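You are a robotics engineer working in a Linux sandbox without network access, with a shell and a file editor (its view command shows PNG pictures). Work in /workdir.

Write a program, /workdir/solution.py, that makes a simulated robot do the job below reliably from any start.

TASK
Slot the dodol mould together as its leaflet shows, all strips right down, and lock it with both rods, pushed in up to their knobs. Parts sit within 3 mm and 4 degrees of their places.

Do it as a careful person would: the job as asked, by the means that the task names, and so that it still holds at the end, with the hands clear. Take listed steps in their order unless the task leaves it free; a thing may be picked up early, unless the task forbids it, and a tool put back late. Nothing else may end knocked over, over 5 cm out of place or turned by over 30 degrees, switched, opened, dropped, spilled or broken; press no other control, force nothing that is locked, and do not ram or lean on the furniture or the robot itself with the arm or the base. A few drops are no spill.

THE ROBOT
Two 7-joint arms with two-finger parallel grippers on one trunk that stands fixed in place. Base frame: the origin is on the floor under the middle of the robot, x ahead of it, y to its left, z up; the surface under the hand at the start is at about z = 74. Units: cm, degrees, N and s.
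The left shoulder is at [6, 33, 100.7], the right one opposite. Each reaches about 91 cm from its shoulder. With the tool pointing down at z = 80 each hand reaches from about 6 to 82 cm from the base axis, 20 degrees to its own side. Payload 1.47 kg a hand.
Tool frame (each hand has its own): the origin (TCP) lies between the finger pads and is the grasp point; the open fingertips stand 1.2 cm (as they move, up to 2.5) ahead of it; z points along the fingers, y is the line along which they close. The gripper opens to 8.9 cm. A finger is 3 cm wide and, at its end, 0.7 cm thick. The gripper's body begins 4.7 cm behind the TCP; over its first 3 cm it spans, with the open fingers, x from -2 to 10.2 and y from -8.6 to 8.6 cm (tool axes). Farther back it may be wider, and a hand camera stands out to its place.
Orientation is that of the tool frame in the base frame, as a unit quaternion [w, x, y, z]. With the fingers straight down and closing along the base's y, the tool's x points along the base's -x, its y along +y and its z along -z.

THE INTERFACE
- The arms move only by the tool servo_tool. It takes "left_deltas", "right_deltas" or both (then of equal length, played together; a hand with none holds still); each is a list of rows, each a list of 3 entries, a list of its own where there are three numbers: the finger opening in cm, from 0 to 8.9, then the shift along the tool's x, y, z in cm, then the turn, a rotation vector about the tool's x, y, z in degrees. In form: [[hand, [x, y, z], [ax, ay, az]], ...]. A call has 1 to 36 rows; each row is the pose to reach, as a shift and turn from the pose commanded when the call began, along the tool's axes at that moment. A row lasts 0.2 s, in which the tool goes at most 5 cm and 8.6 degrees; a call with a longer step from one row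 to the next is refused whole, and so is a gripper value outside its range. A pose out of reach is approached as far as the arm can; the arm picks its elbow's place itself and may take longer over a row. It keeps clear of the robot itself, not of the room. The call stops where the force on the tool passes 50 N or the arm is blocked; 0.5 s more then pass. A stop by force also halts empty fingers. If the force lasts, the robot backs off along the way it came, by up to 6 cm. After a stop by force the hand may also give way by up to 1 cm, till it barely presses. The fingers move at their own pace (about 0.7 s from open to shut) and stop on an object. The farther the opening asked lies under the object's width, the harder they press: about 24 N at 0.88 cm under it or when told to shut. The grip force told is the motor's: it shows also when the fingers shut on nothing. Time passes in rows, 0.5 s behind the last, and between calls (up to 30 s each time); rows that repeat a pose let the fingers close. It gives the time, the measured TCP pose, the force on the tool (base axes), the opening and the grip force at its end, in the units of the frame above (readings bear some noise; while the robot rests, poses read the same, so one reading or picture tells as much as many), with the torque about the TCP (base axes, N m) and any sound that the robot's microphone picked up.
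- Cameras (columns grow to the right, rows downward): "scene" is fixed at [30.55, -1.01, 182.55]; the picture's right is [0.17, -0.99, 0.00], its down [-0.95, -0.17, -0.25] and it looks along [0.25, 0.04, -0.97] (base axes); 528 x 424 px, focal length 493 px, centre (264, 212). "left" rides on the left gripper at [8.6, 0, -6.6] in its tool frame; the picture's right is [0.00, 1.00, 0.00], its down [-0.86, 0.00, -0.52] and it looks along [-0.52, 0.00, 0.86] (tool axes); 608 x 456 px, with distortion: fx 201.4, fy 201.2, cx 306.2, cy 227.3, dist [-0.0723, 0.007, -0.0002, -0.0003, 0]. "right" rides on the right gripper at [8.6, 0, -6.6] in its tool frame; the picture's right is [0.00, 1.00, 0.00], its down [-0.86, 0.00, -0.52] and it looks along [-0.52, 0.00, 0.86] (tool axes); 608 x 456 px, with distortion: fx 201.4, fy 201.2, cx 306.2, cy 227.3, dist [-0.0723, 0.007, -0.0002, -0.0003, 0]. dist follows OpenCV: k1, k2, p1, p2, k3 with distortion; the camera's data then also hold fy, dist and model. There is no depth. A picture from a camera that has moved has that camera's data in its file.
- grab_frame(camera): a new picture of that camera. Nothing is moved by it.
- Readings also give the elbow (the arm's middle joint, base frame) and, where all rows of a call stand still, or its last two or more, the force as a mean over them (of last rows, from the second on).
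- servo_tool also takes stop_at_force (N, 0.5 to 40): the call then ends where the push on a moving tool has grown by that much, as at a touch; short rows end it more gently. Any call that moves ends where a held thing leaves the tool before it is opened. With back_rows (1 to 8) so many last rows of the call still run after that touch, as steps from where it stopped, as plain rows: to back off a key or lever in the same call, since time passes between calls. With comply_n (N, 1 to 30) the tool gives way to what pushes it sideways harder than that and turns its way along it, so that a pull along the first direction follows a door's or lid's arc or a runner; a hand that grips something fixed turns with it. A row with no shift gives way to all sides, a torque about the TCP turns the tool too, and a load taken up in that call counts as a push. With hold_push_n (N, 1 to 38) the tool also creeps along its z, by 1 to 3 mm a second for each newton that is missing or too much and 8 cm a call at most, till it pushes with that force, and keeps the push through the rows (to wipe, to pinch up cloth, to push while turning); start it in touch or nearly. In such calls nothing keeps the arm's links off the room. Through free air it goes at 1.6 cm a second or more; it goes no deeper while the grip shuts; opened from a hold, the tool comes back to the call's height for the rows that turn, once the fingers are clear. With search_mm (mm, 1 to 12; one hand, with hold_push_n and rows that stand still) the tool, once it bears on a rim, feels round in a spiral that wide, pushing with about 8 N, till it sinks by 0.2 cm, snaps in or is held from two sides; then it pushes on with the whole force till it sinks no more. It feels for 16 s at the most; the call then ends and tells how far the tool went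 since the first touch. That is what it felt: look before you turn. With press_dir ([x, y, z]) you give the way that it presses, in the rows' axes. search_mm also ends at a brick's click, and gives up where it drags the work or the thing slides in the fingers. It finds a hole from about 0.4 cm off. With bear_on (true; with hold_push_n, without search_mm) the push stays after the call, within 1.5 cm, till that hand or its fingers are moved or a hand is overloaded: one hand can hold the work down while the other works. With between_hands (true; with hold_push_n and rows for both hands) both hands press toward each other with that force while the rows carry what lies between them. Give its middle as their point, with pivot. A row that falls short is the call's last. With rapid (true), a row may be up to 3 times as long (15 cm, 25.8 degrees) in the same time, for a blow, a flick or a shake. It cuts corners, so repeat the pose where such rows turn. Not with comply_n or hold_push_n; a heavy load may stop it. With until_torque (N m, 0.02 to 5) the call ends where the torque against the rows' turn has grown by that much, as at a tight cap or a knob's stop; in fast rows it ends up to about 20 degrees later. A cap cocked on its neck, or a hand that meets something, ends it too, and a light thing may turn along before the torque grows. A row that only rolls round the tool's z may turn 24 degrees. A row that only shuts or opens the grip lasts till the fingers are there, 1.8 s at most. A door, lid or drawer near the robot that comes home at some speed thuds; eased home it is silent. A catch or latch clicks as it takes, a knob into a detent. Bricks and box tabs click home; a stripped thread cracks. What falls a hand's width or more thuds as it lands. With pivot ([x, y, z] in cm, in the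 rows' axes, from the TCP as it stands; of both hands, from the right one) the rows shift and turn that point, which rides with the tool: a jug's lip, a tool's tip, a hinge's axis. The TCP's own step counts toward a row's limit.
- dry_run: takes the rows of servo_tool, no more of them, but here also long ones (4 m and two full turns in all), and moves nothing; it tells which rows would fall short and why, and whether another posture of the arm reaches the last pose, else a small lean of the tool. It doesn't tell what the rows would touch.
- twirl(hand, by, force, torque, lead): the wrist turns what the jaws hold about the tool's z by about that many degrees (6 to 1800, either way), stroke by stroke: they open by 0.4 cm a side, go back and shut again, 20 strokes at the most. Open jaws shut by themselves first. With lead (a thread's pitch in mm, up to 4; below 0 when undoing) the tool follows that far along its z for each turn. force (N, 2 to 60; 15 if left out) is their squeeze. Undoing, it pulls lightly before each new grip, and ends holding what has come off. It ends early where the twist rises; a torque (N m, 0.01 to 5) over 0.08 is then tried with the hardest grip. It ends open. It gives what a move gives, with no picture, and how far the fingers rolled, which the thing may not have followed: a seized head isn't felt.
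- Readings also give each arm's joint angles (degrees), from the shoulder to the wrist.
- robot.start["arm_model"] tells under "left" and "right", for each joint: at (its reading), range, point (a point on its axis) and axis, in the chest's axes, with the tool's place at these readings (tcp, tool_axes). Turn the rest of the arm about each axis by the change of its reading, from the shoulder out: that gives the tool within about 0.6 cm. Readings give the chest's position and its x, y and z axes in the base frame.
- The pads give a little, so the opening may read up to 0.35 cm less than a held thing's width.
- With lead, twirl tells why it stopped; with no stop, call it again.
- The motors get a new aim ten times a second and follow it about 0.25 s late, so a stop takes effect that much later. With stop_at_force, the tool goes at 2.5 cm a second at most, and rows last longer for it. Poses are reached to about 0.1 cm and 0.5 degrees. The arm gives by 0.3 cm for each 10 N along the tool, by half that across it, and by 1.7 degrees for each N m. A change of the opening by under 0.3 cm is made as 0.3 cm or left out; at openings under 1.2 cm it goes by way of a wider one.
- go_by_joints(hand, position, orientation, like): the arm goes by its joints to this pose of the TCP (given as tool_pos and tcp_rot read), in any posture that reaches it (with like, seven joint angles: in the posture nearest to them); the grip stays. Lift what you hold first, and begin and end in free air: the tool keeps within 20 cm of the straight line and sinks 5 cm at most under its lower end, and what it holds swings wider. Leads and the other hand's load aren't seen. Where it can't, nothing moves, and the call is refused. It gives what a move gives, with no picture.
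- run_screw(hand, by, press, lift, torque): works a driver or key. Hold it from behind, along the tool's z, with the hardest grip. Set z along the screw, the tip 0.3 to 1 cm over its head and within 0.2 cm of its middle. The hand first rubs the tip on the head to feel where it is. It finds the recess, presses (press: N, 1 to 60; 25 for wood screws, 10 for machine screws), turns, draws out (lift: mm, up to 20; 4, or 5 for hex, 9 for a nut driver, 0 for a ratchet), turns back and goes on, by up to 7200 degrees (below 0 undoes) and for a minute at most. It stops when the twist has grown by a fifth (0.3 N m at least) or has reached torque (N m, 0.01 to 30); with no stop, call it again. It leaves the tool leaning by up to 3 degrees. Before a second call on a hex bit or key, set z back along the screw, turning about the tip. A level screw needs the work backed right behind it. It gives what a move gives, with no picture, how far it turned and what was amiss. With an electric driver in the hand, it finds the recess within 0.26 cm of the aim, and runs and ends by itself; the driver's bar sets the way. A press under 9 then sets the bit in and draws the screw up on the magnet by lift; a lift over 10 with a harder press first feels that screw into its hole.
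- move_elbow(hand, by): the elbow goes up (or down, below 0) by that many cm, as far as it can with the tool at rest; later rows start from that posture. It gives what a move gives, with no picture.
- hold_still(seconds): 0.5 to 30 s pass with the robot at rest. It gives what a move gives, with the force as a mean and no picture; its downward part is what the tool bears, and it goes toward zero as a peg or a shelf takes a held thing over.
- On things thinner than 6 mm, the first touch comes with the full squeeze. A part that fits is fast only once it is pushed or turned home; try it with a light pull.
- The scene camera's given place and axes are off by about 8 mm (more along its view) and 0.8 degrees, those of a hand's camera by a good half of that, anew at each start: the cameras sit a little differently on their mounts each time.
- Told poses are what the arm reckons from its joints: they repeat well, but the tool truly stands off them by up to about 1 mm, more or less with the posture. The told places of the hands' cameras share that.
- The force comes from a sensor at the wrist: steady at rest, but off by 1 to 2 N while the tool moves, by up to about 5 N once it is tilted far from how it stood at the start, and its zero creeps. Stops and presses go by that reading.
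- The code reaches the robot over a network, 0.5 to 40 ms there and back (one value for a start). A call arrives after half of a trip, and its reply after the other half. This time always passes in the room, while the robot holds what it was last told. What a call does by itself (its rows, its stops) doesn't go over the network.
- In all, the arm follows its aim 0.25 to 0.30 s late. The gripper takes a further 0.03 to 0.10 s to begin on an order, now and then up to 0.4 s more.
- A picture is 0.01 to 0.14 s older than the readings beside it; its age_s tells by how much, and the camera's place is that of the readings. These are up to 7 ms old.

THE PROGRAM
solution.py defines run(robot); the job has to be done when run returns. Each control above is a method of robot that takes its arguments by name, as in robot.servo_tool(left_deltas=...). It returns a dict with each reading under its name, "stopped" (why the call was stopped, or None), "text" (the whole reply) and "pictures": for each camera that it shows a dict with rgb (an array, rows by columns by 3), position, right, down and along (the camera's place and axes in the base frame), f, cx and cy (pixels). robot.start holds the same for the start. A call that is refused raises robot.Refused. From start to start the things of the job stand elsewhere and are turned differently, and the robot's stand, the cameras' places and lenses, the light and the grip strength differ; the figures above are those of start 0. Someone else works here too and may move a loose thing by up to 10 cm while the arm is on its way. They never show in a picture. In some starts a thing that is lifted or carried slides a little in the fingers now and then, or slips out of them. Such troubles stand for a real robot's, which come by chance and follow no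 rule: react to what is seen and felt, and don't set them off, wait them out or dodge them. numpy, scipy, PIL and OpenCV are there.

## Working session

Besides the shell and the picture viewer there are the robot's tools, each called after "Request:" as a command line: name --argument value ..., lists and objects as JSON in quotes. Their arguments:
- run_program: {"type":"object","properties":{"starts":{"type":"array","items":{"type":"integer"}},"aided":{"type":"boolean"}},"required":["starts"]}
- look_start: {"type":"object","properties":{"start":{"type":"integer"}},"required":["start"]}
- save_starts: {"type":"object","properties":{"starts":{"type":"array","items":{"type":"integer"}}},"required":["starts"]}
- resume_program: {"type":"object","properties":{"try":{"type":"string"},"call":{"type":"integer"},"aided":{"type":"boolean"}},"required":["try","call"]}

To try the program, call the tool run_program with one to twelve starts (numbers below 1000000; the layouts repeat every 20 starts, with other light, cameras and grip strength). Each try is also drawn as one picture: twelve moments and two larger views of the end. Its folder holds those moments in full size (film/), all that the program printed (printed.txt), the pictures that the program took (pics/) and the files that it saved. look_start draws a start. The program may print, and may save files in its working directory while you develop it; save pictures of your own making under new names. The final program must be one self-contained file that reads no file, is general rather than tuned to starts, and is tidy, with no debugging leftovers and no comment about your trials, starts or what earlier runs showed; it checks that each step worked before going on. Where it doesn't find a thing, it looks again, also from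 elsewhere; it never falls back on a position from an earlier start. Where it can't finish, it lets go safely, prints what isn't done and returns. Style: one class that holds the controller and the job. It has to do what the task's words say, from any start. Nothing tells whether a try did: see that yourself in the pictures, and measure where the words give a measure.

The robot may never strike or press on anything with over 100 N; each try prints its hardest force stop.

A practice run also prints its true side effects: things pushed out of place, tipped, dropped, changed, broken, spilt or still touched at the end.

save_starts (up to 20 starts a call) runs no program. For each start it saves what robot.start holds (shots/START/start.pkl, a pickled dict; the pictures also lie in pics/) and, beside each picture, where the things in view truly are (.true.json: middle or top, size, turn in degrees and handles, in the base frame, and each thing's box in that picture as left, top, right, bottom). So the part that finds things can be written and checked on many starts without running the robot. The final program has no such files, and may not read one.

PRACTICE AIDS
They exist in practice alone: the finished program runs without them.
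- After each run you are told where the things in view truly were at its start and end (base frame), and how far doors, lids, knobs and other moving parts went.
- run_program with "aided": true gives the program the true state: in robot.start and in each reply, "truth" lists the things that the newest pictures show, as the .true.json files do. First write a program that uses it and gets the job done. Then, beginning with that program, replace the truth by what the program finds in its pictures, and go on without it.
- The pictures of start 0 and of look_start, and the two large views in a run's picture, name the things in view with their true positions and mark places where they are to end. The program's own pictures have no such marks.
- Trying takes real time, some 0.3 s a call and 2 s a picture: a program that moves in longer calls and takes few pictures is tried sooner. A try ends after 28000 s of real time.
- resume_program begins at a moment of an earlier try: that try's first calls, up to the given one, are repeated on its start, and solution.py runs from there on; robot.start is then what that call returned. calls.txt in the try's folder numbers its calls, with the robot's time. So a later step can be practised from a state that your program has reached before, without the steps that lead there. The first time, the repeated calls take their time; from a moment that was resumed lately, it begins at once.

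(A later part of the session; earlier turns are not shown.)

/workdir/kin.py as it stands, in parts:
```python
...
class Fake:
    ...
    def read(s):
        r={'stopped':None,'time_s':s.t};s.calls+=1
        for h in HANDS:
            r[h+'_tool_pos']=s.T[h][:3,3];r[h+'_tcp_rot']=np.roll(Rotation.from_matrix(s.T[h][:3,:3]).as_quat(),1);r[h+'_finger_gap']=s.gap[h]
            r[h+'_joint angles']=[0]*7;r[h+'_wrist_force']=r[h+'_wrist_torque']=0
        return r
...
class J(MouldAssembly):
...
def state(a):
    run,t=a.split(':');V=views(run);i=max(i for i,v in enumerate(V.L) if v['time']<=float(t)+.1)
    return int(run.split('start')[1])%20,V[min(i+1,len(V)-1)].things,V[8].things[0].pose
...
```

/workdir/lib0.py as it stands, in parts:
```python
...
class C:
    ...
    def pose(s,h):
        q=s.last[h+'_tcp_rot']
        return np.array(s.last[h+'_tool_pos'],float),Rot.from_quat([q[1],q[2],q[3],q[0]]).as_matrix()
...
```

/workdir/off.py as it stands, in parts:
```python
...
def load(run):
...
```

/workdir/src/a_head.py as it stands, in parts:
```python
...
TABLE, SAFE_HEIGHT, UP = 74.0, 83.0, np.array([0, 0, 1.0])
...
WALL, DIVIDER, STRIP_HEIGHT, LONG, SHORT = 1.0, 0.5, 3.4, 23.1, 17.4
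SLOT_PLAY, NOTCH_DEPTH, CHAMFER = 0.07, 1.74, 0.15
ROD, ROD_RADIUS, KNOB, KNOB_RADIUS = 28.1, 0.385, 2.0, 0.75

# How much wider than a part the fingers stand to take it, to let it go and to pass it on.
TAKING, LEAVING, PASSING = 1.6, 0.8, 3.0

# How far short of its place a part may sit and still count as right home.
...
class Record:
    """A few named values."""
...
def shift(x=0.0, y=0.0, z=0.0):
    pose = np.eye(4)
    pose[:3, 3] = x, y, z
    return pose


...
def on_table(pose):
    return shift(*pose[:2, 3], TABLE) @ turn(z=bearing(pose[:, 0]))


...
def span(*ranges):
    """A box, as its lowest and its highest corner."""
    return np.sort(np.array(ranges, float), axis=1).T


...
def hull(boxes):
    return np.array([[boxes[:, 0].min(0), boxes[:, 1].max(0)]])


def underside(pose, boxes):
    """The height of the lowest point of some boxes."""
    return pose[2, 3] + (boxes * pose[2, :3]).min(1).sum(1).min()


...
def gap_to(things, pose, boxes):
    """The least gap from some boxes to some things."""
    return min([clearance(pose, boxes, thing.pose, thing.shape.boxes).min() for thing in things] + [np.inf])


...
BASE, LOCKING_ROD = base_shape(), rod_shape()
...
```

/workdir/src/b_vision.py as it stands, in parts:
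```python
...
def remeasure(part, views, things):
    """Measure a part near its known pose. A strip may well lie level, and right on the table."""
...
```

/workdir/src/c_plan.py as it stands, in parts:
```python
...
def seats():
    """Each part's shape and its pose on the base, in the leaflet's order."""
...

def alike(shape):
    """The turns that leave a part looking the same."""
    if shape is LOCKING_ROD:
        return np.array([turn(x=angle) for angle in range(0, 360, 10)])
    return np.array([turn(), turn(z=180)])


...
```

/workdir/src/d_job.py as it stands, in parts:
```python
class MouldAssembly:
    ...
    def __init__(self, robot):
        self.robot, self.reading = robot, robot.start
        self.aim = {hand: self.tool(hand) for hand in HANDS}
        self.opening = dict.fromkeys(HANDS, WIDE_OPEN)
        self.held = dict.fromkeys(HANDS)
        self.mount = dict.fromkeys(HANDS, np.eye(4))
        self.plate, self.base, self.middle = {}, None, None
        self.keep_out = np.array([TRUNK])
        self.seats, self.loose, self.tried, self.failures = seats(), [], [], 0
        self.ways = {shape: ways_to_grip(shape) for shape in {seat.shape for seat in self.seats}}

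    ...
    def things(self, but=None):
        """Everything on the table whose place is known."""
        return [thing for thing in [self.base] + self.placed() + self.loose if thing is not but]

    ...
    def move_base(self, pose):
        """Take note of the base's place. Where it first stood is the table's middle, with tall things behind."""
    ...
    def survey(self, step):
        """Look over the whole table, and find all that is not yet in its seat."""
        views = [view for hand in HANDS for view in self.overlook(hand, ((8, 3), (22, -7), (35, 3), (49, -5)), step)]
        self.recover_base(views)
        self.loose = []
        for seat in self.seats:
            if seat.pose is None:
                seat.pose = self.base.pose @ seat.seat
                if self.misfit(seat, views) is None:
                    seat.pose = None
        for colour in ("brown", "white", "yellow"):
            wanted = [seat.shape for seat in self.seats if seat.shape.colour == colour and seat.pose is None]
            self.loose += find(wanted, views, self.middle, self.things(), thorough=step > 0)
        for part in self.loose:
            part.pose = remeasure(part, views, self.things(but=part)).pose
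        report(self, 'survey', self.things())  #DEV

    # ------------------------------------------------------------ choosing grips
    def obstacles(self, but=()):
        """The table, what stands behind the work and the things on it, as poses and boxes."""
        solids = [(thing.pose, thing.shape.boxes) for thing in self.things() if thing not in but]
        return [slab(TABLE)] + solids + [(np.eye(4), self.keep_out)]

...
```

```bash
cd /workdir && sed -n 420,840p src/d_job.py; cat src/z_dev.py
```

```text
            for plan in picks(costs + [seating[hand] for _, hand in choices], slack):
                return plan
            for barred, count in product((None, *HANDS), (1, 2)):
                bars = [[np.inf if hand == barred else 0] for _, hand in choices]
                for part, hand, k, _ in islice(picks(costs + ways.costs + bars, slack), 25):
                    if self.handover_plan(hand, seat.shape, ways.grips[k], ways.widths[k], seating, count):
                        return part, hand, k, slack
        grippable = any(picks(costs, LEAVING))
        if self.base.pose[0, 3] > FAR_OFF and (grippable or self.failures > 5):
            self.draw_base()
        for part, _ in choices:
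            if abs(part.pose[2, 1]) > 0.7 or not grippable:
                self.drag(part)
        raise Setback(f"no {seat.shape.name} can be gripped where it lies")

    # ------------------------------------------------------------ taking parts

    def relocate(self, part, views):
        found = remeasure(part, views, self.things(but=part))
        log('   relocate', part.shape.name, found.count, '%.2f %.2f' % (found.share, found.coloured), untwist(inv(part.pose) @ found.pose))  #DEV
        if not found.likely:
            raise Setback(f"a {part.shape.name} is not where it was")
        part.pose = found.pose

    def sight(self, hand, views):
        load, tool = self.held[hand], self.tool(hand)
        found = measure_held(load.shape, tool, load.place, views, self.things())
        log('   sight', found.count, '%.2f %.2f' % (found.share, found.coloured), untwist(inv(tool @ load.place) @ found.pose))  #DEV
        if not found.likely:
            raise Setback(f"the {load.shape.name} is not seen in the fingers")
        load.place = inv(tool) @ found.pose

    def reach_round(self, hand, part, k, slack, views, deeper=0.0):
        """Bring open fingers round a part, and deeper if nothing stops them. Tells how far short they stay."""
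        grip, width = self.ways[part.shape].grips[k], self.ways[part.shape].widths[k]
        self.opening[hand] = width + slack
        self.go(hand, part.pose @ grip @ shift(z=-5))
        touched = self.feel(hand, part.pose @ grip @ shift(z=deeper), 5)
        self.relocate(part, views + [self.snap(hand)])
        miss = untwist(inv(self.tool(hand)) @ part.pose @ grip)
        log('   grip miss', miss, touched, self.tool(hand)[:3, 3])  #DEV
        if abs(miss[0]) > 1 or abs(miss[1]) > slack / 2:
            raise Setback(f"the fingers did not get round the {part.shape.name}")
        lift = 0.08 + FINGERTIP - fingertip(width + slack) if touched or deeper else 0
        self.go(hand, self.aim[hand] @ twist(miss * [0, 1, 0, 0, 0, 1]) @ shift(z=-lift))
        return miss[2]

    def grip(self, hand, part, k, slack):
        """Shut the fingers that stand round a part."""
        grip, width = self.ways[part.shape].grips[k], self.ways[part.shape].widths[k]
        place = twist(untwist(inv(self.tool(hand)) @ part.pose @ grip) * [1, 0, 1, 0, 1, 0]) @ inv(grip)
        self.set_fingers(hand, 0)
        log('   shut', self.gap(hand), self.reading[hand + '_wrist_force'], self.reading[hand + '_wrist_torque'])  #DEV
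        if not max(width - 0.45, 0.12) < self.gap(hand) < width + 0.2:
            self.set_fingers(hand, width + slack)
            raise Setback(f"the fingers did not close on the {part.shape.name}")
        self.held[hand] = Record(shape=part.shape, place=place, width=width, gap=self.gap(hand), next_poses=[])

    def bearing_finger(self, hand):
        """Press lightly on what stopped the open fingers. Tells the side on which it lies."""
        start, before = self.aim[hand], self.reading[hand + "_wrist_torque"]
        self.play(hand, [start @ shift(z=0.6)] * 3)
        lever = np.cross(-start[:3, 2], np.subtract(self.reading[hand + "_wrist_torque"], before))
        log('   bearing', lever, self.reading[hand + '_wrist_force'])  #DEV
        self.go(hand, start @ shift(z=-6))
        return start[:3, 1] * np.sign(lever @ start[:3, 1])

    def touch(self, part, spot, way, force, beyond, onward=((0, 0, 0),)):
        """Push on a spot of a part with shut fingertips, up to a force or a distance. Tells which hand did.

        The hand is held so that it has room for the onward shifts as well.
        """
        turns = np.array([pointing(heading, lean) for heading in range(0, 360, 15) for lean in (0, 15, 30, 40)])
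        tools = shift(*spot - 5 * way) @ turns @ shift(z=-FINGERTIP)
        awry = 5 * (1 + tools[:, 2, 2]) + np.abs(tools[:, :3, 1] @ part.pose[:3, 0])
        costs = np.array([strain(hand, tools, shift(*5 * way + onward[-1]) @ tools) + awry for hand in HANDS])
        for side, k in cheapest_pairs(costs):
            hand, tool, gap = HANDS[side], tools[k], 0
            for _ in range(4):
                gap += gap_to([part], shift(*gap * way) @ tool, hand_boxes(0)[:4])
            if all(fits(shift(*(gap - 0.4) * way + step) @ tool, 0, 0, self.obstacles(but=[part])) for step in onward):
                log('TOUCH', hand, untwist(tool), gap)  #DEV
                self.opening[hand] = 0
                self.travel(hand, tool)
                self.feel(hand, shift(*(gap + beyond) * way) @ tool, force)
                return hand
        raise Setback(f"no hand gets at the {part.shape.name}")

    def way_out(self, part, obstacle):
        """The steps of the shortest slide that ends where fingers get round a part. Failures make it longer."""
        ways, body, others = self.ways[part.shape], hull(part.shape.boxes), self.things(but=part)
        bed, tightest = underside(part.pose, body), min(gap_to(others, part.pose, body), 0) - 0.15
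        tools = shift(z=bed - underside(levelled(part.pose), body)) @ levelled(part.pose) @ ways.grips
        solids = [slab(bed - 0.25)] + self.obstacles(but=[part])
        usable = [k for k in np.flatnonzero(tools[:, 2, 2] < -0.98) if fits(tools[k], ways.widths[k], 0, solids[:2])]
        options = slides(part, obstacle, max(1, self.failures - 2), self.middle[0])
        for steps in options:
            if all(gap_to(others, shift(*step) @ part.pose, body) > tightest for step in steps[::-1]):
                there = shift(*steps[-1]) @ tools[usable]
                reached = np.maximum(*(comfort(hand, there) for hand in HANDS)) > 0
                if any(fits(tool, width, TAKING, solids, 0.05)
                       for tool, width in zip(there[reached], ways.widths[usable][reached])):
                    return steps
        return options[2 * self.failures]

    def drag(self, part, obstacle=(0, 0, 0)):
        """Drag a part by its top to where it can be gripped."""
        steps = self.way_out(part, obstacle)
        log('DRAG', part.shape.name, part.pose[:3, 3], steps[-1])  #DEV
        hand = self.touch(part, part.pose[:3, 3], -UP, 3, 0.8, steps)
        start = self.aim[hand]
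        self.play(hand, [start] * 2 + [shift(*step) @ start for step in steps], hold_push_n=5)
        self.go(hand, shift(z=4) @ self.aim[hand])
        raise Setback(f"a {part.shape.name} had to be drawn into the open")

    def draw_base(self):
        """Draw the base nearer by its front posts, one after the other."""
        post = Record(name="base", boxes=np.array([span((-1.09, 1.09), (-0.7, 0.7), (-1, 1))]))
        for y, stroke in ((12.7, 3), (-12.6, 2.6)):
            pose = self.base.pose @ shift(-LONG_WALL_AT, y, HOLE_HEIGHT)
            hand = self.touch(Record(shape=post, pose=pose), pose[:3, 3], -pose[:3, 0], 20, stroke)
            self.go(hand, shift(*pose[:3, 0]) @ self.aim[hand])
            self.travel(hand, self.rest(hand))
        raise Setback("the base had to be drawn within reach")

    def release(self, hand, slack):
        """Let a part go, and draw the hand back from it."""
        load, self.held[hand] = self.held[hand], None
        self.set_fingers(hand, load.width + slack)
        self.go(hand, self.aim[hand] @ shift(z=-6))

    def unthread(self, hand):
        """If a hand holds a rod that is in a post's hole, draw it out."""
        load = self.held[hand]
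        if load.shape is LOCKING_ROD:
            rod = self.tool(hand) @ load.place
            shaft = carry(inv(self.base.pose) @ rod, np.linspace(*ends(LOCKING_ROD), 57))
            holes = [(x, -POST_OUTER, HOLE_HEIGHT) for x in (-LONG_WALL_AT, LONG_WALL_AT)]
            gaps = np.linalg.norm(shaft[:, None] - holes, axis=2).min(1)
            if gaps.min() < 0.7:
                self.feel(hand, shift(*-rod[:3, 0] * (ROD - gaps.argmin() / 2 + 1.5)) @ self.aim[hand], 15)

    def pick(self, part, hand, k, slack):
        """Take a part up. Round a rod or a flat strip the fingers go down till they touch."""
        grip, flat = self.ways[part.shape].grips[k], self.ways[part.shape].widths[k] == STRIP_HEIGHT
        log('PICK', part.shape.name, part.pose[:3, 3], hand, untwist(grip), slack)  #DEV
        self.opening[hand] = WIDE_OPEN
        if self.winding(hand) > 65:
            self.unwind(hand)
        self.travel(hand, shift(z=4) @ part.pose @ grip @ shift(z=-5))
        views = [self.snap(hand)]
        self.relocate(part, views)
        self.tried.append((part.pose @ grip)[:3, 3])
        short = self.reach_round(hand, part, k, slack, views, 0.7 if flat or part.shape is LOCKING_ROD else 0)
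        if flat and short > 0:
            self.drag(part, self.bearing_finger(hand))
        if short > 0.6:
            raise Setback(f"the fingers did not get down round the {part.shape.name}")
        self.grip(hand, part, k, slack)
        self.loose.remove(part)
        self.unthread(hand)
        self.go(hand, shift(z=3) @ self.aim[hand])
        log('   lifted', self.gap(hand), self.reading[hand + '_wrist_force'], self.reading[hand + '_wrist_torque'])  #DEV

    def lay_down(self, hand):
        """Put a held part down in the freest place beside the base, and let it go."""
        load = self.held[hand]
        spot = max((self.middle + [-3, SIDE[hand] * aside, 0] for aside in range(20, 47, 2)), key=lambda spot: min(
            6, *(distance(patch(shift(*spot), 12, 1, 2), thing.pose, thing.shape.boxes) for thing in self.things())))
        tools = np.array([pointing(heading, lean) for heading in range(0, 360, 15) for lean in range(0, 50, 6)])
        parts = tools @ load.place
        tools[:, :3, 3] = spot + 10 * UP - parts[:, :3, 3]
        costs = strain(hand, tools, shift(z=-9) @ tools) + np.abs(parts[:, :3, 0]) @ [0, 3, 20]
        log('LAY DOWN', hand, costs.min())  #DEV
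        self.travel(hand, tools[costs.argmin()] if np.isfinite(costs.min()) else self.rest(hand))
        self.feel(hand, shift(z=TABLE - 0.3 - self.lowest(hand, self.aim[hand])) @ self.aim[hand], 4)
        self.release(hand, TAKING)

    def hand_over(self, giver, k, pose):
        taker, load = OTHER[giver], self.held[giver]
        grip = self.ways[load.shape].grips[k]
        log('HANDOVER', giver, untwist(pose), untwist(grip))  #DEV
        self.travel(giver, pose @ inv(load.place))
        points = carry(pose, np.linspace(*ends(load.shape), 8))
        views = [self.watch(taker, points, self.aim[giver][:3, 1])] if load.shape is LOCKING_ROD else []
        self.opening[taker] = self.ways[load.shape].widths[k] + PASSING
        self.travel(taker, pose @ grip @ shift(z=-8))
        views += [self.snap(taker), self.snap(giver)]
        self.sight(giver, views)
        part = Record(shape=load.shape, pose=self.tool(giver) @ load.place)
        if self.reach_round(taker, part, k, PASSING, views) > 0.6:
            raise Setback(f"the {taker} hand did not get round the {load.shape.name}")
        self.grip(taker, part, k, PASSING)
        self.release(giver, PASSING)
        log('   handed', self.gap(taker), self.reading[taker + '_wrist_force'], self.reading[taker + '_wrist_torque'])  #DEV

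    def fetch(self, seat):
        """Get a part into a grip that can seat it. Tells the hand, and the part's pose on the base."""
        seating = self.seating_costs(seat)
        if not any(self.held.values()):
            self.pick(*self.pick_plan(seat, seating))
        for _ in range(4):
            hand = "left" if self.held["left"] else "right"
            grip, width = inv(self.held[hand].place), self.held[hand].width
            costs, poses = self.seatings(hand, seat, grip[None], [width], 0)
            if np.isfinite(costs[0]):
                return hand, poses[0]
            plan = (self.handover_plan(hand, seat.shape, grip, width, seating, 1)
                    or self.handover_plan(hand, seat.shape, grip, width, seating, 2))
            if not plan:
                break
            self.hand_over(hand, *plan)
        raise Setback(f"no grip was found that seats the {seat.shape.name}")

    # ------------------------------------------------------------ seating parts

    def survey_work(self, hand, views):
        """Measure the base and the part that a hand holds over it."""
        load = self.held[hand]
        self.follow_base(views, [Record(shape=load.shape, pose=self.tool(hand) @ load.place)])
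        self.sight(hand, views)

    def line_up(self, hand, target, look, point=(0, 0, 0)):
        """Bring the held part to a pose over the base, by what `look` shows, and one of its points exactly."""
        load = self.held[hand]
        for _ in range(4):
            if self.feel(hand, self.base.pose @ target @ inv(load.place), 8):
                raise Setback(f"the {load.shape.name} met something on its way")
            self.survey_work(hand, look())
            goal, part = self.base.pose @ target, self.tool(hand) @ load.place
            miss = untwist(inv(goal) @ part)
            log('   line up', miss)  #DEV
            if np.abs(miss[:3]).max() < 0.35 and np.abs(miss[4:]).max() < 0.45 and abs(miss[3]) < 1.2:
                break
        self.nudge(hand, self.tool(hand)[:3, 3] + carry(goal, point) - carry(part, point))

    def slot_in(self, hand, home):
        """Lower a strip into its slots."""
        other, load, pose = OTHER[hand], self.held[hand], self.base.pose @ home
        drop = 0.5 + (COMB_TOP - FLOOR if load.shape.length == LONG else STRIP_HEIGHT)
        self.travel(hand, pose @ way_in(load.shape) @ inv(load.place))
        load.next_poses = [pose @ inv(load.place)]
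        points = carry(pose, list(product(np.linspace(*ends(load.shape)[:, 0], 7), [0], (0, 3.5, 7))))
        self.survey_work(hand, [self.watch(other, points, pose[:3, 1]), self.snap(hand)])
        for force in (10, 14, 20):
            self.line_up(hand, home @ shift(z=drop), lambda: [self.snap(other), self.snap(hand)])
            over = self.aim[hand]
            self.feel(hand, shift(z=-drop - 0.2) @ over, force)
            height = (inv(self.base.pose @ home) @ self.tool(hand) @ load.place)[2, 3]
            log('   lowered %.2f' % height, self.reading[hand + '_wrist_force'], self.reading[hand + '_wrist_torque'])  #DEV
            if height < 0.3:
                return
            self.go(hand, over)
        raise Setback(f"the {load.shape.name} does not go down")

    def push_in(self, hand, home):
        """Thread a rod through both its posts, up to its knob."""
        other, load = OTHER[hand], self.held[hand]

        def look():
            rod = self.tool(hand) @ load.place
            points = carry(rod, list(product(np.linspace(-6, ROD / 2 + 3, 8), [0], (0, -3))))
            sides = [np.cross(rod[:3, 0], UP), UP][::1 if self.aim[other][2, 3] < TABLE + 14 else -1]
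            return [self.watch(other, points, across) for across in sides] + [self.snap(hand)]

        def depth():
            return (inv(self.base.pose @ home) @ self.tool(hand) @ load.place)[0, 3]

        def advance(goal):
            """Where the tip meets a post instead of its hole, swing it a little and try again."""
            back, way = self.aim[hand], shift(*(self.tool(hand) @ load.place)[:3, 0] * (goal - depth()))
            for up, aside in ((0, 0), (0.57, 0), (-0.57, 0), (0, 0.57), (0, -0.57)):
                self.go(hand, back @ turn(y=up, z=aside))
                self.feel(hand, way @ back @ turn(y=up, z=aside), 5.5)
                log('   advanced', up, '%.2f' % (goal - depth()), self.reading[hand + '_wrist_force'], self.reading[hand + '_wrist_torque'])  #DEV
                if depth() > goal - 1:
                    return
            raise Setback("the rod does not go in")

        start = home @ way_in(LOCKING_ROD)
        self.travel(hand, shift(z=3) @ self.base.pose @ start @ inv(load.place))
        load.next_poses = [self.base.pose @ start @ inv(load.place)]
        self.survey_work(hand, look())
        self.line_up(hand, start, look, (ROD / 2, 0, 0))
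        load.next_poses = []
        self.travel(other, self.rest(other))
        advance(-2)
        load.next_poses = [self.base.pose @ home @ inv(load.place)]
        self.line_up(hand, home @ shift(x=-2), look)
        advance(0.45)

    def misfit(self, seat, views):
        """How far each end of a seated part lies from its place, in the part's own frame."""
        spread = [0.5, 0.1, 0.1, 0.01, 0.3, 0.3] if seat.shape is LOCKING_ROD else [0.2, 0.15, 0.4, 1.5, 2, 0.6]
        found = measure(seat.shape, seat.pose, views, spread, self.things(but=seat))
        off = carry(inv(seat.pose) @ found.pose, ends(seat.shape)) - ends(seat.shape)
        log('   misfit', found.count, '%.2f %.2f' % (found.share, found.coloured), off.ravel())  #DEV
        there = found.likely and (found.share > 0.42 or found.coloured > 0.75)
        return off if there and np.abs(off[:, 1]).max() < 0.35 and np.abs(off).max() < 1.5 else None

    def is_home(self, seat, off):
        return off is not None and (-off[0, 0] if seat.shape is LOCKING_ROD else off[:, 2].max()) < HOME

    def press(self, seat, off):
        """Press a strip down where it stands high, or a rod in by its knob."""
        part = Record(shape=seat.shape, pose=seat.pose @ shift(*off.mean(0)))
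        if seat.shape is LOCKING_ROD:
            way = seat.pose[:3, 0]
            hand = self.touch(part, carry(part.pose, [-ROD / 2, 0, -0.7]), way, 5, 0.4 - off[0, 0])
        else:
            along, way = np.diff(off[:, 2])[0] / (off[:, 2].max() + 0.1) * (seat.shape.length / 2 - 4), -UP
            hand = self.touch(part, carry(part.pose, [along, 0, STRIP_HEIGHT / 2]), way, 15, 2 + off[:, 2].max())
        self.go(hand, shift(*-4 * way) @ self.aim[hand])

    def inspect(self, seat):
        """Pictures of a seat, from its side and from above."""
        points = carry(seat.pose, list(product(np.linspace(*ends(seat.shape)[:, 0], 7), [0], (-1, 1))))
        return [self.watch(hand, points, across) for hand, across in zip(HANDS, (seat.pose[:3, 1], UP))]

    def settle(self, seat, views=None):
        """Make sure that a part is right home in its seat."""
        for attempt in range(4):
            views = self.inspect(seat) if attempt or not views else views
            self.follow_base(views)
            off = self.misfit(seat, views)
            if self.is_home(seat, off):
                seat.done = True
                return
            if off is not None and attempt:
                self.press(seat, off)
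        seat.pose = None
        raise Setback(f"a {seat.shape.name} is not right in its seat")

    def install(self, seat):
        """Fetch a part, put it into its seat and let it go."""
        hand, home = self.fetch(seat)
        (self.push_in if seat.shape is LOCKING_ROD else self.slot_in)(hand, home)
        seat.pose = self.base.pose @ seat.seat
        self.release(hand, LEAVING)
        self.opening[hand] = WIDE_OPEN
        self.go(hand, shift(z=3) @ self.aim[hand])
        self.settle(seat, [self.snap(OTHER[hand]), self.snap(hand)])

    def review(self):
        """Look at the finished mould from all round. The rods and short strips hold the long ones down."""
        outline = carry(self.base.pose, list(product((-8, 8), (-14, 14), [5])))
        views = [self.look(hand, outline, self.base.pose[:3, 3] + np.multiply(eye, [1, SIDE[hand], 1]))
                 for hand in HANDS for eye in ((-14, 4, 20), (-2, 15, 22))]
        self.follow_base(views)
        for seat in self.seats:
            if seat.shape.length != LONG and not self.is_home(seat, self.misfit(seat, views)):
                seat.done = False
                self.settle(seat)

    # ------------------------------------------------------------ the job

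    def withdraw(self, lay_down):
        """Draw the hands back from the work, and if so told, lay down what they hold."""
        for hand in sorted(HANDS, key=lambda hand: bool(self.held[hand])):
            if self.held[hand]:
                self.held[hand].next_poses = []
                self.unthread(hand)
                if lay_down:
                    self.lay_down(hand)
            else:
                self.play(hand, glide(self.aim[hand], self.aim[hand] @ shift(z=-4)))
            self.travel(hand, self.rest(hand))

    def take_stock(self, step):
        """Find out how things stand. Each step looks from other places."""
        if not self.plate:
            self.find_base()
        free = [hand for hand in HANDS if not self.held[hand]]
        if len(free) == 1:
            self.recover_base(self.overlook(free[0], ((8, 3), (0, -7)), step))
        else:
            self.survey(step)

    def assemble(self):
        """Fill the seats in their order. After a setback, draw back, look again and go on."""
        for step in range(MOST_SETBACKS):
            try:
                if step:
                    self.withdraw(lay_down=self.failures >= 3)
                else:
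                    for hand in HANDS:
                        self.swing(hand, self.rest(hand))
                self.take_stock(step)
                for seat in self.seats:
                    if not seat.done:
                        (self.install if seat.pose is None else self.settle)(seat)
                        self.failures, self.tried = 0, []
                return self.review()
            except (Setback, self.robot.Refused) as setback:
                log('SETBACK', setback)  #DEV
                print("Setback:", setback)
                self.failures += 1
                if self.failures == PATIENCE:
                    break

    def run(self):
        self.assemble()
        for _ in range(3):
            try:
                self.withdraw(lay_down=True)
                break
            except (Setback, self.robot.Refused) as setback:
                log('SETBACK', setback)  #DEV
                print("Setback:", setback)
        missing = [seat.shape.name for seat in self.seats if not seat.done]
        log('RESULT', missing)  #DEV
        print("Not in place: " + ", ".join(missing) if missing else "The mould is slotted together and locked.")


def run(robot):
    MouldAssembly(robot).run()


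# ---- development hooks
import pickle, time
np.set_printoptions(precision=2, suppress=True, linewidth=200)
INJECT = 0
if INJECT: MOST_SETBACKS = 60
_LOG = open('log.txt', 'w'); _VIEWS = []; _JOB = []
NM = {'mould base': BASE, 'long mould wall': LONG_WALL, 'long divider': LONG_DIVIDER, 'short mould wall': SHORT_WALL,
      'short divider': SHORT_DIVIDER, 'locking rod': LOCKING_ROD}
def log(*a):
    print('%5.1f' % (_JOB[0].reading['time_s'] if _JOB else 0), *a, file=_LOG, flush=True)
def DEBUG(tries): pass
def keep(job, view):
    p = dict(view.lens); p['rgb'] = cv2.imencode('.png', p['rgb'])[1]
    _VIEWS.append(dict(hand=view.hand, pic=p, hands=view.hands, mount=job.mount[view.hand], plate=job.plate.get(view.hand),
                       things=[(t.shape.name, t.pose) for t in job.things()] if job.base else [], time=job.reading['time_s'],
                       held={h: (l.shape.name, job.tool(h) @ l.place) for h, l in job.held.items() if l}, truth=job.robot.truth))
    log('  pic', len(_VIEWS) - 1, view.hand, 'call', job.robot.calls)
def report(job, tag, things):
    for t in things:
        c = [(np.linalg.norm(t.pose[:2, 3] - x['centre'][:2]), x) for x in job.robot.seen.values() if NM[x['name']] is t.shape]
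        x = min(c, key=lambda a: a[0])[1] if c else None
        e = t.pose[:3, 3] - x['centre'] if x else np.zeros(3); tl = np.degrees(np.arccos(np.clip(t.pose[2, 2], -1, 1)))
        if t.shape.colour is None: e[2] = 0
        bad = x and (np.abs(e).max() > .17 or t.shape is not LOCKING_ROD and abs(tl - x['tilt']) > 3)
        log(' ', tag, t.shape.name, t.pose[:3, 3], 'yaw %.1f tilt %.0f' % (bearing(t.pose[:, 0]), tl), 'share %.2f' % getattr(t, 'share', 0), ('BAD %s tilt %s' % (e, x['tilt'])) if bad else '')
class Spy:
    def __init__(self, robot): self.robot = robot; self.start = robot.start; self.Refused = robot.Refused; self.truth = None; self.seen = {}; self.calls = 0
    plan = {}; rng = np.random.default_rng()
    def inject(self, kw):
        job = _JOB[0]; key = next(iter(kw)); hand = key.split('_')[0]; load = job.held[hand]; rows = kw[key]
        if not load or len(kw) > 1 or all(job.held.values()) or np.abs(rows[-1][1]).max() < 1: return False
        n = sum(s.done for s in job.seats)
        if n not in self.plan: self.plan[n] = int(self.rng.uniform(3, 26)) if self.rng.random() < INJECT else 1e9
        r = self.plan[n]; self.plan[n] -= len(rows)
        if not 0 <= r < len(rows): return False
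        self.plan[n] = 1e9; rows = [list(x) for x in (rows + [rows[-1]] * 9)[:r + 4]]; rows += [list(rows[-1]) for _ in range(5)]
        for x in rows[r:r + 4]: x[0] = load.gap + 1.5
        kw[key] = rows; log('INJECT', load.shape.name, (job.aim[hand] @ twist(np.r_[rows[r][1], rows[r][2]]) @ load.place)[:3, 3]); return True
    def __getattr__(self, name):
        def call(**kw):
            hit = INJECT and name == 'servo_tool' and self.inject(kw)
            r = getattr(self.robot, name)(**kw); self.calls += 1
            if hit: r = dict(r, stopped='injected')
            if name == 'grab_frame' and 'truth' in r:
                self.truth = r['truth']; self.seen.update({tuple(t['centre']): t for t in r['truth'] if t['name'] in NM})
            return r
        return call
def run(robot):
    job = MouldAssembly(Spy(robot)); _JOB.append(job); t0 = time.process_time()
    try: job.run()
    except Setback as e: log('SETBACK', e)
    finally:
        log('cpu %.0f' % (time.process_time() - t0)); pickle.dump(_VIEWS, open('views.pkl', 'wb'))
```

```bash
cd /workdir && cat kin.py; cat sum.sh drops.sh; ls runs | tail -30
```

```text
# kinematic dry run of the whole job on the true layouts; args: starts (>=20: base displaced at random)
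import os
os.environ['OMP_NUM_THREADS']=os.environ['OPENBLAS_NUM_THREADS']='1'
from off import *
import json
exec(open('src/d_job.py').read())
keep=report=log
class Refused(Exception):pass
class Fake:
    Refused=Refused
    def __init__(s,S):
        s.start=S;s.T={h:toolof(S,h) for h in HANDS};s.gap=dict.fromkeys(HANDS,8.9);s.t=0;s.width=dict.fromkeys(HANDS,0);s.reach=0;s.calls=0
    def read(s):
        r={'stopped':None,'time_s':s.t};s.calls+=1
        for h in HANDS:
            r[h+'_tool_pos']=s.T[h][:3,3];r[h+'_tcp_rot']=np.roll(Rotation.from_matrix(s.T[h][:3,:3]).as_quat(),1);r[h+'_finger_gap']=s.gap[h]
            r[h+'_joint angles']=[0]*7;r[h+'_wrist_force']=r[h+'_wrist_torque']=0
        return r
    def servo_tool(s,**k):
        for h in HANDS:
            if h+'_deltas' in k:
                T0=prev=s.T[h];assert len(k[h+'_deltas'])<=36
                for g,a,b in k[h+'_deltas']:
                    T=T0@twist(np.r_[a,b]);d=untwist(inv(prev)@T);assert np.linalg.norm(d[:3])<=5 and np.linalg.norm(d[3:])<=8.6,d
                    prev=T;s.t+=.2;p=posture(h,T)
                    if p.reach>64.7 or p.bend<3 or abs(p.roll)>172 or p.reach<20: s.odd.add('%s %s%s%s'%(s.job.tag,'R%.0f'%p.reach if not 20<p.reach<64.7 else '','B' if p.bend<3 else '','roll' if abs(p.roll)>172 else ''))
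                s.T[h]=T;s.gap[h]=max(g,s.width[h]) if g==0 else g;s.t+=.5
        return s.read()
    def go_by_joints(s,hand,position,orientation,like):
        s.T[hand]=toolof({'a_tool_pos':position,'a_tcp_rot':orientation},'a');return s.read()
class J(MouldAssembly):
    tag=''
    def snap(s,h):return None
    def relocate(s,p,v):pass
    def sight(s,h,v):pass
    def follow_base(s,v,t=()):pass
    def recover_base(s,v):pass
    def misfit(s,seat,v):return np.zeros((2,3))
    def find_base(s):
        s.base=Record(shape=BASE,pose=None);s.move_base(s.true_base);s.plate={1:1}
        middle=s.base.pose[:3,3];outline = carry(s.base.pose, list(product((-8, 8), (-12, 12), [4])))
        for hand in HANDS:
            outward = bearing(middle - SHOULDER[hand])
            for roll, lean, eye in ((-70, 15, (-3, 6, 24)), (0, 30, (-6, 0, 22)), (70, 15, (0, -3, 24))):
                s.look(hand, outline, middle + np.multiply(eye, [1, SIDE[hand], 1]),pointing(outward + SIDE[hand] * roll, lean))
    def survey(s,step):
        for hand in HANDS: s.overlook(hand, ((8, 3), (22, -7), (35, 3), (49, -5)), step)
        if not step: s.loose=s.true_loose;s.move_base(s.later_base)
    def grip(s,hand,part,k,slack):
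        w=s.ways[part.shape];s.robot.width[hand]=w.widths[k]
        s.out.append(('>' if slack==PASSING else ' ')+'%s(%.0f,%.0f)'%(hand[0].upper(),w.grips[k][0,3],np.degrees(np.arcsin(abs(w.grips[k][0,2])))))
        if slack==PASSING: s.out.append('[%.0f,%.0f]'%tuple(np.degrees(np.arccos(min(1,-s.aim[h][2,2]))) for h in (OTHER[hand],hand)))
        super().grip(hand,part,k,slack)
    def drag(s,part,o=(0,0,0)):
        t0=time.time();m=s.way_out(part,o)[-1];s.out.append(' DRAG%s %.0fs'%(m[:2].round(1),time.time()-t0));bed=underside(part.pose,part.shape.boxes)
        try:super().drag(part,o)
        except Setback as e:
            if 'drawn' in str(e):part.pose=levelled(shift(*m)@part.pose);part.pose=shift(z=max(bed,74)-underside(part.pose,part.shape.boxes))@part.pose
            raise
    def draw_base(s):
        s.out.append(' DRAW');B=s.base.pose
        try:super().draw_base()
        except Setback as e:
            if 'drawn' in str(e): s.move_base(B@shift(-2.2))
            raise
    def install(s,seat):
        s.tag='s%d'%s.seats.index(seat);super().install(seat)
        if os.environ.get('MORE'):
            s.inspect(seat);s.press(seat,np.array([[-.5,0,.3],[-.5,0,0]]))
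def state(a):
    run,t=a.split(':');V=views(run);i=max(i for i,v in enumerate(V.L) if v['time']<=float(t)+.1)
    return int(run.split('start')[1])%20,V[min(i+1,len(V)-1)].things,V[8].things[0].pose
def one(st):
    given=None
    if isinstance(st,str): L,given,B0=state(st);st=L
    L=st%20
    S=pickle.load(open(f'shots/{L}/start.pkl','rb'));T={}
    for f in glob.glob(f'shots/{L}/pics/*.true.json'):
        d=json.load(open(f));d=d['things'] if isinstance(d,dict) else d
        for t in d:
            if t['name'] in NM:T[tuple(t['centre'])]=t
    th=[thing(t) for t in T.values()]
    R=Fake(S);j=R.job=J(R);j.out=[];R.odd=set();B=[t for t in th if t.shape is BASE][0].pose
    if B[0,0]<0:B=B@turn(z=180)
    j.true_base=j.later_base=B;j.true_loose=[t for t in th if t.shape.colour]
    if st>=20:
        rng=np.random.default_rng(st);j.later_base=shift(rng.uniform(-8,4) if st<100 else rng.uniform(3,8),rng.uniform(-4,4))@B@turn(z=rng.uniform(-10,10))
    if given:
        j.true_base=B0;j.later_base=B=given[0].pose;j.true_loose=[]
        for t in given[1:]:
            m=[s for s in j.seats if s.shape is t.shape and np.abs(B@s.seat-t.pose).max()<.01]
            if m:m[0].pose=t.pose;m[0].done=True
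            else:j.true_loose.append(t)
    j.out.append('gap%.1f'%min(clearance(j.later_base,BASE.boxes,t.pose,t.shape.boxes).min() for t in j.true_loose))
    msgs=[]
    global print
    P=print;print=lambda *a:msgs.append(j.tag+' '+' '.join(map(str,a)));t0=time.time()
    try:j.run()
    finally:print=P
    return '%d %s %.0f cpu%.0f t%.0f calls%d n%d %s\n     %s %s'%(st,j.base.pose[:2,3].round(),bearing(j.base.pose[:,0]),time.time()-t0,R.t,R.calls,len(th),''.join(j.out),[m for m in dict.fromkeys(msgs) if 'locked' not in m],sorted(R.odd)[:8])
if __name__=='__main__':
    from multiprocessing import Pool
    with Pool(os.cpu_count()) as p:
        for r in p.imap(one,[a if ':' in a else int(a) for a in sys.argv[1:]]):print(r,flush=True)
#!/bin/sh
# short digest of runs: ./sum.sh 018
for d in /workdir/runs/$1*; do echo "== $d"; grep -E 'SETB|DRAG|TOUCH|LAY|RESULT|bearing' $d/log.txt | cut -c1-130 | head -${2:-12}; echo "lowered: $(grep lowered $d/log.txt | awk '{printf "%s ",$3}') adv: $(grep advanced $d/log.txt | awk '{printf "%s ",$4}') $(tail -1 $d/log.txt)"; done
#!/bin/sh
for d in /workdir/runs/$1*; do echo "== $d"; awk '/INJECT/{w=1; $1=""; print; next} /SETBACK|DRAG|LAY|RESULT/&&!/slipped/{print "    ",$0} w&&/PICK/{print "    ",$0; w=0}' $d/log.txt | sed 's/  */ /g' | cut -c1-130; done
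019_start47
019_start49
019_start50
020_start40
021_start40
022_start41
022_start44
022_start48
022_start51
022_start52
022_start54
022_start55
022_start56
022_start58
022_start59
023_start52
024_start41
024_start42
024_start45
024_start46
025_start40
025_start43
025_start44
025_start47
025_start48
025_start53
026_start47
027_start44
028_start43
029_start40
```

```bash
cd /workdir && ./drops.sh 027; grep -E 'DRAG|TOUCH|bearing|grip miss|PICK|SETB|survey short wall' runs/027_start44/log.txt | cut -c1-170 | head -70
```

```text
== /workdir/runs/027_start44
 444.7 DRAG short wall [ 55.13 -17.67 74.5 ] [6. 0.01 0. ]
 457.6 SETBACK a short wall had to be drawn into the open
 500.1 DRAG short wall [ 61.25 -17.7 74.5 ] [-1. 0. -0.]
 537.8 SETBACK a short wall had to be drawn into the open
 618.4 DRAG short wall [ 60.16 -17.7 74.5 ] [-6. 0.01 -0. ]
 631.2 SETBACK a short wall had to be drawn into the open
 1105.8 SETBACK the rod does not go in
 1221.2 RESULT []
232.5   survey short wall [ 58.58 -47.5   75.7 ] yaw 5.1 tilt 0 share 0.67 
232.5   survey short wall [ 55.19 -17.65  74.5 ] yaw -179.9 tilt 90 share 0.57 
275.5 PICK long wall [64.04 30.03 76.89] left [  0.    0.    2.3 180.    0.    0. ] 1.6
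284.9    grip miss [-0.09  0.04  0.07 -0.56 -0.07 -0.05] False [64.09 30.08 79.33]
318.7 PICK long divider [64.19 39.4  76.92] left [  0.    0.    2.3 180.    0.    0. ] 1.6
329.5    grip miss [-0.01 -0.03  0.04 -0.63 -0.05  0.06] False [64.11 39.92 79.26]
353.9 PICK long divider [64.11 26.37 76.93] left [ -0.   -0.    2.3   0.  180.    0. ] 1.6
366.6    grip miss [ 0.1  -0.03  0.08 -0.46 -0.03  0.06] False [63.96 26.97 79.3 ]
389.1 PICK short wall [ 58.58 -47.5   75.7 ] right [ -4.64   0.     2.8  180.     0.     0.  ] 1.6
401.6    grip miss [-0.03 -0.02  0.03 -0.1  -0.23 -0.33] False [ 54.06 -47.94  78.53]
431.5 PICK short wall [ 55.19 -17.65  74.5 ] right [   2.32    2.15   -0.      0.    127.28 -127.28] 1.6
440.9    grip miss [ 0.    0.01  0.44 -0.11 -0.   -0.23] True [ 52.81 -17.66  77.09]
443.3    bearing [-0.01 -0.23 -0.  ] [-3.6, -0.2, 6.9]
444.7 DRAG short wall [ 55.13 -17.67  74.5 ] [6.   0.01 0.  ]
444.7 TOUCH right [ 55.13 -17.67  82.   142.8  109.58   0.  ] 4.4999999999999964
457.6 SETBACK a short wall had to be drawn into the open
500.1   survey short wall [65.14  7.76 77.5 ] yaw 0.5 tilt 0 share 0.00 
500.1   survey short wall [ 61.25 -17.7   74.5 ] yaw -0.1 tilt 90 share 0.51 
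500.1 DRAG short wall [ 61.25 -17.7   74.5 ] [-1.  0. -0.]
500.1 TOUCH right [ 61.25 -17.7   82.   173.87 -46.59  -0.  ] 4.4999999999999964
537.8 SETBACK a short wall had to be drawn into the open
577.9   survey short wall [65.16  7.81 77.5 ] yaw 0.6 tilt 0 share 0.00 
577.9   survey short wall [ 60.2  -17.68  74.5 ] yaw 0.0 tilt 90 share 0.52 
577.9 PICK short wall [ 60.2  -17.68  74.5 ] right [ -6.96  -2.15   0.   -90.    -0.    -0.  ] 1.6
614.6    grip miss [-0.    0.05  0.45 -0.   -0.23  0.25] True [ 53.2  -17.64  77.1 ]
617.0    bearing [-0.09 -0.19 -0.  ] [-2.8, -0.3, 6.5]
618.4 DRAG short wall [ 60.16 -17.7   74.5 ] [-6.    0.01 -0.  ]
618.4 TOUCH right [ 60.16 -17.7   82.   142.8  109.58   0.  ] 4.4999999999999964
631.2 SETBACK a short wall had to be drawn into the open
673.0   survey short wall [65.16  7.79 77.5 ] yaw 0.5 tilt 0 share 0.00 
673.0   survey short wall [ 54.41 -17.67  74.5 ] yaw 0.0 tilt 90 share 0.54 
673.0 PICK short wall [ 54.41 -17.67  74.5 ] right [ -4.64  -2.15   0.   -90.    -0.    -0.  ] 1.6
710.2    grip miss [-0.02  0.01 -0.32 -0.34  0.11  0.04] True [ 49.71 -17.69  76.33]
727.3    grip miss [-0.01  0.09 -0.01 -0.44  0.15  0.21] False [56.42  2.1  93.32]
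762.8 PICK short divider [ 63.49 -32.05  76.95] right [  0.    0.    2.3 180.    0.    0. ] 1.6
776.5    grip miss [ 0.01  0.02  0.05  0.88 -0.06  0.09] False [ 63.45 -32.    79.3 ]
810.5 PICK short divider [ 63.61 -22.85  76.92] right [  0.    0.    2.3 180.    0.    0. ] 1.6
819.4    grip miss [ 0.06 -0.01  0.01  1.33 -0.36 -0.03] False [ 63.5  -22.83  79.21]
840.2 PICK short divider [ 63.36 -41.25  76.98] right [  0.    0.    2.3 180.    0.    0. ] 1.6
849.6    grip miss [ 0.09 -0.    0.05  0.14 -0.45  0.07] False [ 63.3  -41.2   79.23]
868.8 PICK rod [64.17 21.88 75.72] left [  3.5   0.    1.7 180.    0.    0. ] 1.6
879.8    grip miss [ 0.03  0.03 -0.04 -0.11  0.47 -0.08] True [67.58 21.85 77.34]
914.4    grip miss [-0.06 -0.01 -0.   -0.09 -0.42 -0.2 ] False [ 52.16 -14.35  93.49]
1011.6 PICK rod [64.15 18.14 75.69] left [  3.5   0.    1.7 180.    0.    0. ] 1.6
1020.2    grip miss [-0.03 -0.1  -0.01 -0.11  0.2   0.08] True [67.62 18.06 77.33]
1055.2    grip miss [ 0.06 -0.04  0.   -0.05  0.06  0.14] False [ 52.01 -14.41  93.63]
1105.8 SETBACK the rod does not go in
```

```bash
cd /workdir && ls shots/4/pics; python3 - <<'E'
import json,glob
for L in (4,11,13,0,10):
    T={}
    for f in glob.glob(f'shots/{L}/pics/*.true.json'):
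        d=json.load(open(f));d=d['things'] if isinstance(d,dict) else d
        for t in d: T[tuple(t['centre'])]=t
    print(L)
    for t in T.values():
        if L==4 or 'wall' in t['name'] or 'board' in t['name'] or 'rack' in t['name']: print('  ',t['name'],t['centre'],t.get('size'),t.get('turn',t.get('yaw')),t.get('tilt'))
E
```

```text
000_left.json
000_left.png
000_left.true.json
000_right.json
000_right.png
000_right.true.json
000_scene.json
000_scene.png
000_scene.true.json
4
   mould base [65.2, -1.4, 77.5] [28.0, 19.0, 6.9] -89.0 0
   long divider [64.2, 38.0, 76.9] [23.1, 0.5, 3.4] -1.0 0
   long mould wall [64.2, 33.5, 76.9] [23.1, 1.0, 3.4] -1.0 0
   long mould wall [64.1, 29.0, 76.9] [23.1, 1.0, 3.4] -1.0 0
   long divider [64.1, 25.0, 76.9] [23.1, 0.5, 3.4] -1.0 0
   short divider [63.6, -22.8, 76.9] [17.4, 0.5, 3.4] -1.0 0
   short mould wall [55.1, -17.6, 74.5] [17.4, 1.0, 3.4] -180.0 90
   short divider [63.5, -32.0, 76.9] [17.4, 0.5, 3.4] -1.0 0
   short mould wall [58.6, -47.5, 75.7] [17.4, 1.0, 3.4] 5.0 0
   short divider [63.4, -41.2, 76.9] [17.4, 0.5, 3.4] -1.0 0
   locking rod [64.1, 20.7, 75.6] [28.1, 1.5, 1.5] 179.0 0
   locking rod [64.1, 17.0, 75.6] [28.1, 1.5, 1.5] 179.0 0
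   mould rod board [64.1, 27.5, 75.1] [25.0, 30.0, 2.2] -91.0 0
   mould strip board [63.5, -32.0, 75.1] [25.0, 22.0, 2.2] -91.0 0
11
   long mould wall [46.4, 52.1, 75.7] [23.1, 1.0, 3.4] 3.0 0
   long mould wall [44.3, 39.7, 76.9] [23.1, 1.0, 3.4] 0.0 0
   short mould wall [45.8, -18.0, 76.9] [17.4, 1.0, 3.4] 11.0 0
   short mould wall [33.9, -25.6, 74.5] [17.4, 1.0, 3.4] -78.0 90
   mould rod board [44.3, 38.2, 75.1] [25.0, 30.0, 2.2] -89.0 0
   mould strip board [46.7, -22.5, 75.1] [25.0, 22.0, 2.2] -79.0 0
13
   long mould wall [64.4, 34.7, 76.9] [23.1, 1.0, 3.4] -2.0 0
   long mould wall [64.3, 30.2, 76.9] [23.1, 1.0, 3.4] -2.0 0
   short mould wall [55.3, -30.5, 74.9] [17.4, 1.0, 3.4] -87.0 105
   short mould wall [68.2, -37.8, 76.9] [17.4, 1.0, 3.4] -2.0 0
   mould strip board [68.3, -33.2, 75.1] [25.0, 22.0, 2.2] -92.0 0
   mould rod board [64.3, 28.7, 75.1] [25.0, 30.0, 2.2] -92.0 0
0
   long mould wall [54.9, 53.0, 74.5] [23.1, 1.0, 3.4] 1.0 90
   long mould wall [53.8, 39.4, 76.9] [23.1, 1.0, 3.4] -2.0 0
   short mould wall [54.1, -17.7, 76.9] [17.4, 1.0, 3.4] 6.0 0
   short mould wall [55.1, -26.8, 76.9] [17.4, 1.0, 3.4] 6.0 0
   mould rod board [53.8, 37.9, 75.1] [25.0, 30.0, 2.2] -92.0 0
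   mould strip board [54.6, -22.2, 75.1] [25.0, 22.0, 2.2] -84.0 0
10
   long mould wall [57.7, 47.7, 74.5] [23.1, 1.0, 3.4] 3.0 90
   long mould wall [63.7, 35.2, 76.9] [23.1, 1.0, 3.4] 3.0 0
   short mould wall [61.8, -22.3, 76.9] [17.4, 1.0, 3.4] -3.0 0
   short mould wall [61.4, -31.5, 76.9] [17.4, 1.0, 3.4] -3.0 0
   mould strip board [61.6, -26.9, 75.1] [25.0, 22.0, 2.2] -93.0 0
   mould rod board [63.8, 33.7, 75.1] [25.0, 30.0, 2.2] -87.0 0
```

```bash
cd /workdir && cp -r src tmp/src_ctx6a && python3 - <<'E'
import re
def sub(f,a,b):
    s=open(f).read(); assert s.count(a)==1,(f,a,s.count(a)); open(f,'w').write(s.replace(a,b))
sub('src/c_plan.py','''def alike(shape):''','''def racks_under(parts):
    """For each part that rests in a rack, its piece of that rack: the board and the two bars across it."""
    racks = []
    for part in parts:
        bed = part.pose[2, 3] - (ROD_RADIUS if part.shape is LOCKING_ROD else STRIP_HEIGHT / 2)
        if abs(bed - TABLE - RACK_BED) < 0.35 and abs(part.pose[2, 0]) < 0.03:
            end, bar, side = (11, 4.5, 3.3) if part.shape.length == SHORT else (15, 7, 2.3)
            boxes = [span((x - half, x + half), (-side, side), (0, height))
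                     for x, half, height in ((0, end, 0.4), (-bar, 0.5, 2), (bar, 0.5, 2))]
            racks.append(Record(pose=on_table(part.pose), shape=Record(boxes=np.array(boxes))))
    return racks


def alike(shape):''')
sub('src/a_head.py','''ROD, ROD_RADIUS, KNOB, KNOB_RADIUS = 28.1, 0.385, 2.0, 0.75
''','''ROD, ROD_RADIUS, KNOB, KNOB_RADIUS = 28.1, 0.385, 2.0, 0.75

# How high over the table a rack bears its parts.
RACK_BED = 1.2
''')
f='src/d_job.py'
sub(f,'''self.seats, self.loose, self.tried, self.failures = seats(), [], [], 0''','''self.seats, self.loose, self.racks = seats(), [], []
        self.tried, self.failures = [], 0''')
sub(f,'''            part.pose = remeasure(part, views, self.things(but=part)).pose
        report''','''            part.pose = remeasure(part, views, self.things(but=part)).pose
        self.racks = self.racks or racks_under(self.loose)
        report''')
sub(f,'''for thing in self.things() if thing not in but]
        return [slab''','''for thing in self.things() + self.racks if thing not in but]
        return [slab''')
sub(f,'''        ways, body, others = self.ways[part.shape], hull(part.shape.boxes), self.things(but=part)
        bed, tightest = underside(part.pose, body), min(gap_to(others, part.pose, body), 0) - 0.15
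''','''        ways, body = self.ways[part.shape], hull(part.shape.boxes)
        bed = underside(part.pose, body)
        near = [([other], min(gap_to([other], part.pose, body), 0) - 0.15) for other in self.things(but=part) + self.racks]
''')
sub(f,'''            if all(gap_to(others, shift(*step) @ part.pose, body) > tightest for step in steps[::-1]):''','''            if all(gap_to(other, shift(*step) @ part.pose, body) > least for step in steps[::-1] for other, least in near):''')
sub('kin.py','''if not step: s.loose=s.true_loose;s.move_base(s.later_base)''','''if not step: s.loose=s.true_loose;s.move_base(s.later_base);s.racks=racks_under(s.first_loose or s.loose)''')
sub('kin.py','''V[8].things[0].pose
''','''V[8].things[0].pose,next(v.things[1:] for v in (V[k] for k in range(12,40)) if len(v.things)>1)
''')
sub('kin.py','''given=None
    if isinstance(st,str): L,given,B0=state(st);st=L''','''given=first=None
    if isinstance(st,str): L,given,B0,first=state(st);st=L''')
sub('kin.py','''j=R.job=J(R);''','''j=R.job=J(R);j.first_loose=first;''')
E
./build.sh && nproc && time python3 kin.py 0 4 10 11 13 1 2 3
```

```text
1778 solution.py
2
0 [55.  8.] -6 cpu18 t663 calls275 n12 gap4.5 L(0,0) DRAG[-0.  1.] 0s L(2,0)>R(-5,0)[30,60] L(0,0) L(0,0) L(0,0) R(0,0) L(0,0) R(0,0) R(0,0) L(4,0)>R(-14,12)[0,12] L(4,0)>R(-14,12)[0,12]
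     ['s1 Setback: a long wall had to be drawn into the open'] []
4 [65. -1.] 1 cpu14 t612 calls253 n12 gap0.3 L(3,15) L(0,0) L(0,0) L(0,0) R(-5,0) R(5,0)>L(-0,15)[30,61] R(0,0) R(0,0) R(0,0) L(4,0)>R(-14,12)[0,12] L(4,0)>R(-14,12)[0,12]
     [] []
10 [67.  3.] 4 cpu16 t672 calls271 n12 gap5.6 L(3,15) DRAG[-0.1  2.1] 0s L(2,0)>R(-5,0)[30,60] L(0,0) L(0,0) R(0,15) R(0,0) R(0,15) R(-0,12) R(0,0) L(4,0)>R(-14,12)[0,12] L(4,0)>R(-14,12)[0,12]
     ['s1 Setback: a long wall had to be drawn into the open'] []
11 [49.  9.] 4 cpu18 t650 calls271 n12 gap3.9 L(0,0) L(0,15) L(0,0) L(0,15) L(0,0) DRAG[-1.5 -0.3] 0s L(0,0)>R(5,15)[30,61] L(0,0) R(0,0) R(0,0) L(4,0)>R(-14,12)[0,12] L(4,0)>R(-14,12)[0,12]
     ['s5 Setback: a short wall had to be drawn into the open'] []
13 [70. -2.] 6 cpu12 t670 calls272 n12 gap4.4 L(-10,24) L(0,0) L(-3,12) L(0,15) R(-5,0) DRAG[-2.1 -0.1] 0s R(0,0)>L(-5,15)[60,33] R(-0,12) R(-0,12) R(-0,12) L(4,0)>R(-14,12)[0,12] L(4,0)>R(-14,12)[0,12]
     ['s5 Setback: a short wall had to be drawn into the open'] ['s4 R65', 's5 R65']
1 [67.  2.] 2 cpu13 t592 calls244 n12 gap4.9 L(3,15) L(0,0) L(0,0) L(0,0) R(0,15) R(-5,0) R(0,15) R(-0,12) R(0,0) L(4,0)>R(-14,12)[0,12] L(4,0)>R(-14,12)[0,12]
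     [] []
2 [59.  3.] -3 cpu14 t577 calls247 n12 gap4.8 L(0,0) L(0,0) L(0,0) L(0,0) R(0,0) R(0,0) R(0,0) R(0,0) R(0,0) L(4,0)>R(-14,12)[0,12] L(4,0)>R(-14,12)[0,12]
     [] []
3 [57. -7.] -6 cpu15 t556 calls236 n12 gap4.1 L(0,15) L(0,0) L(0,15) L(0,0) R(0,0) R(-0,0) R(0,0) R(0,0) R(0,0) L(4,0)>R(-14,12)[0,12] L(4,0)>R(-14,12)[0,12]
     [] []
real	1m4.536s
user	1m59.401s
sys	0m1.298s
```

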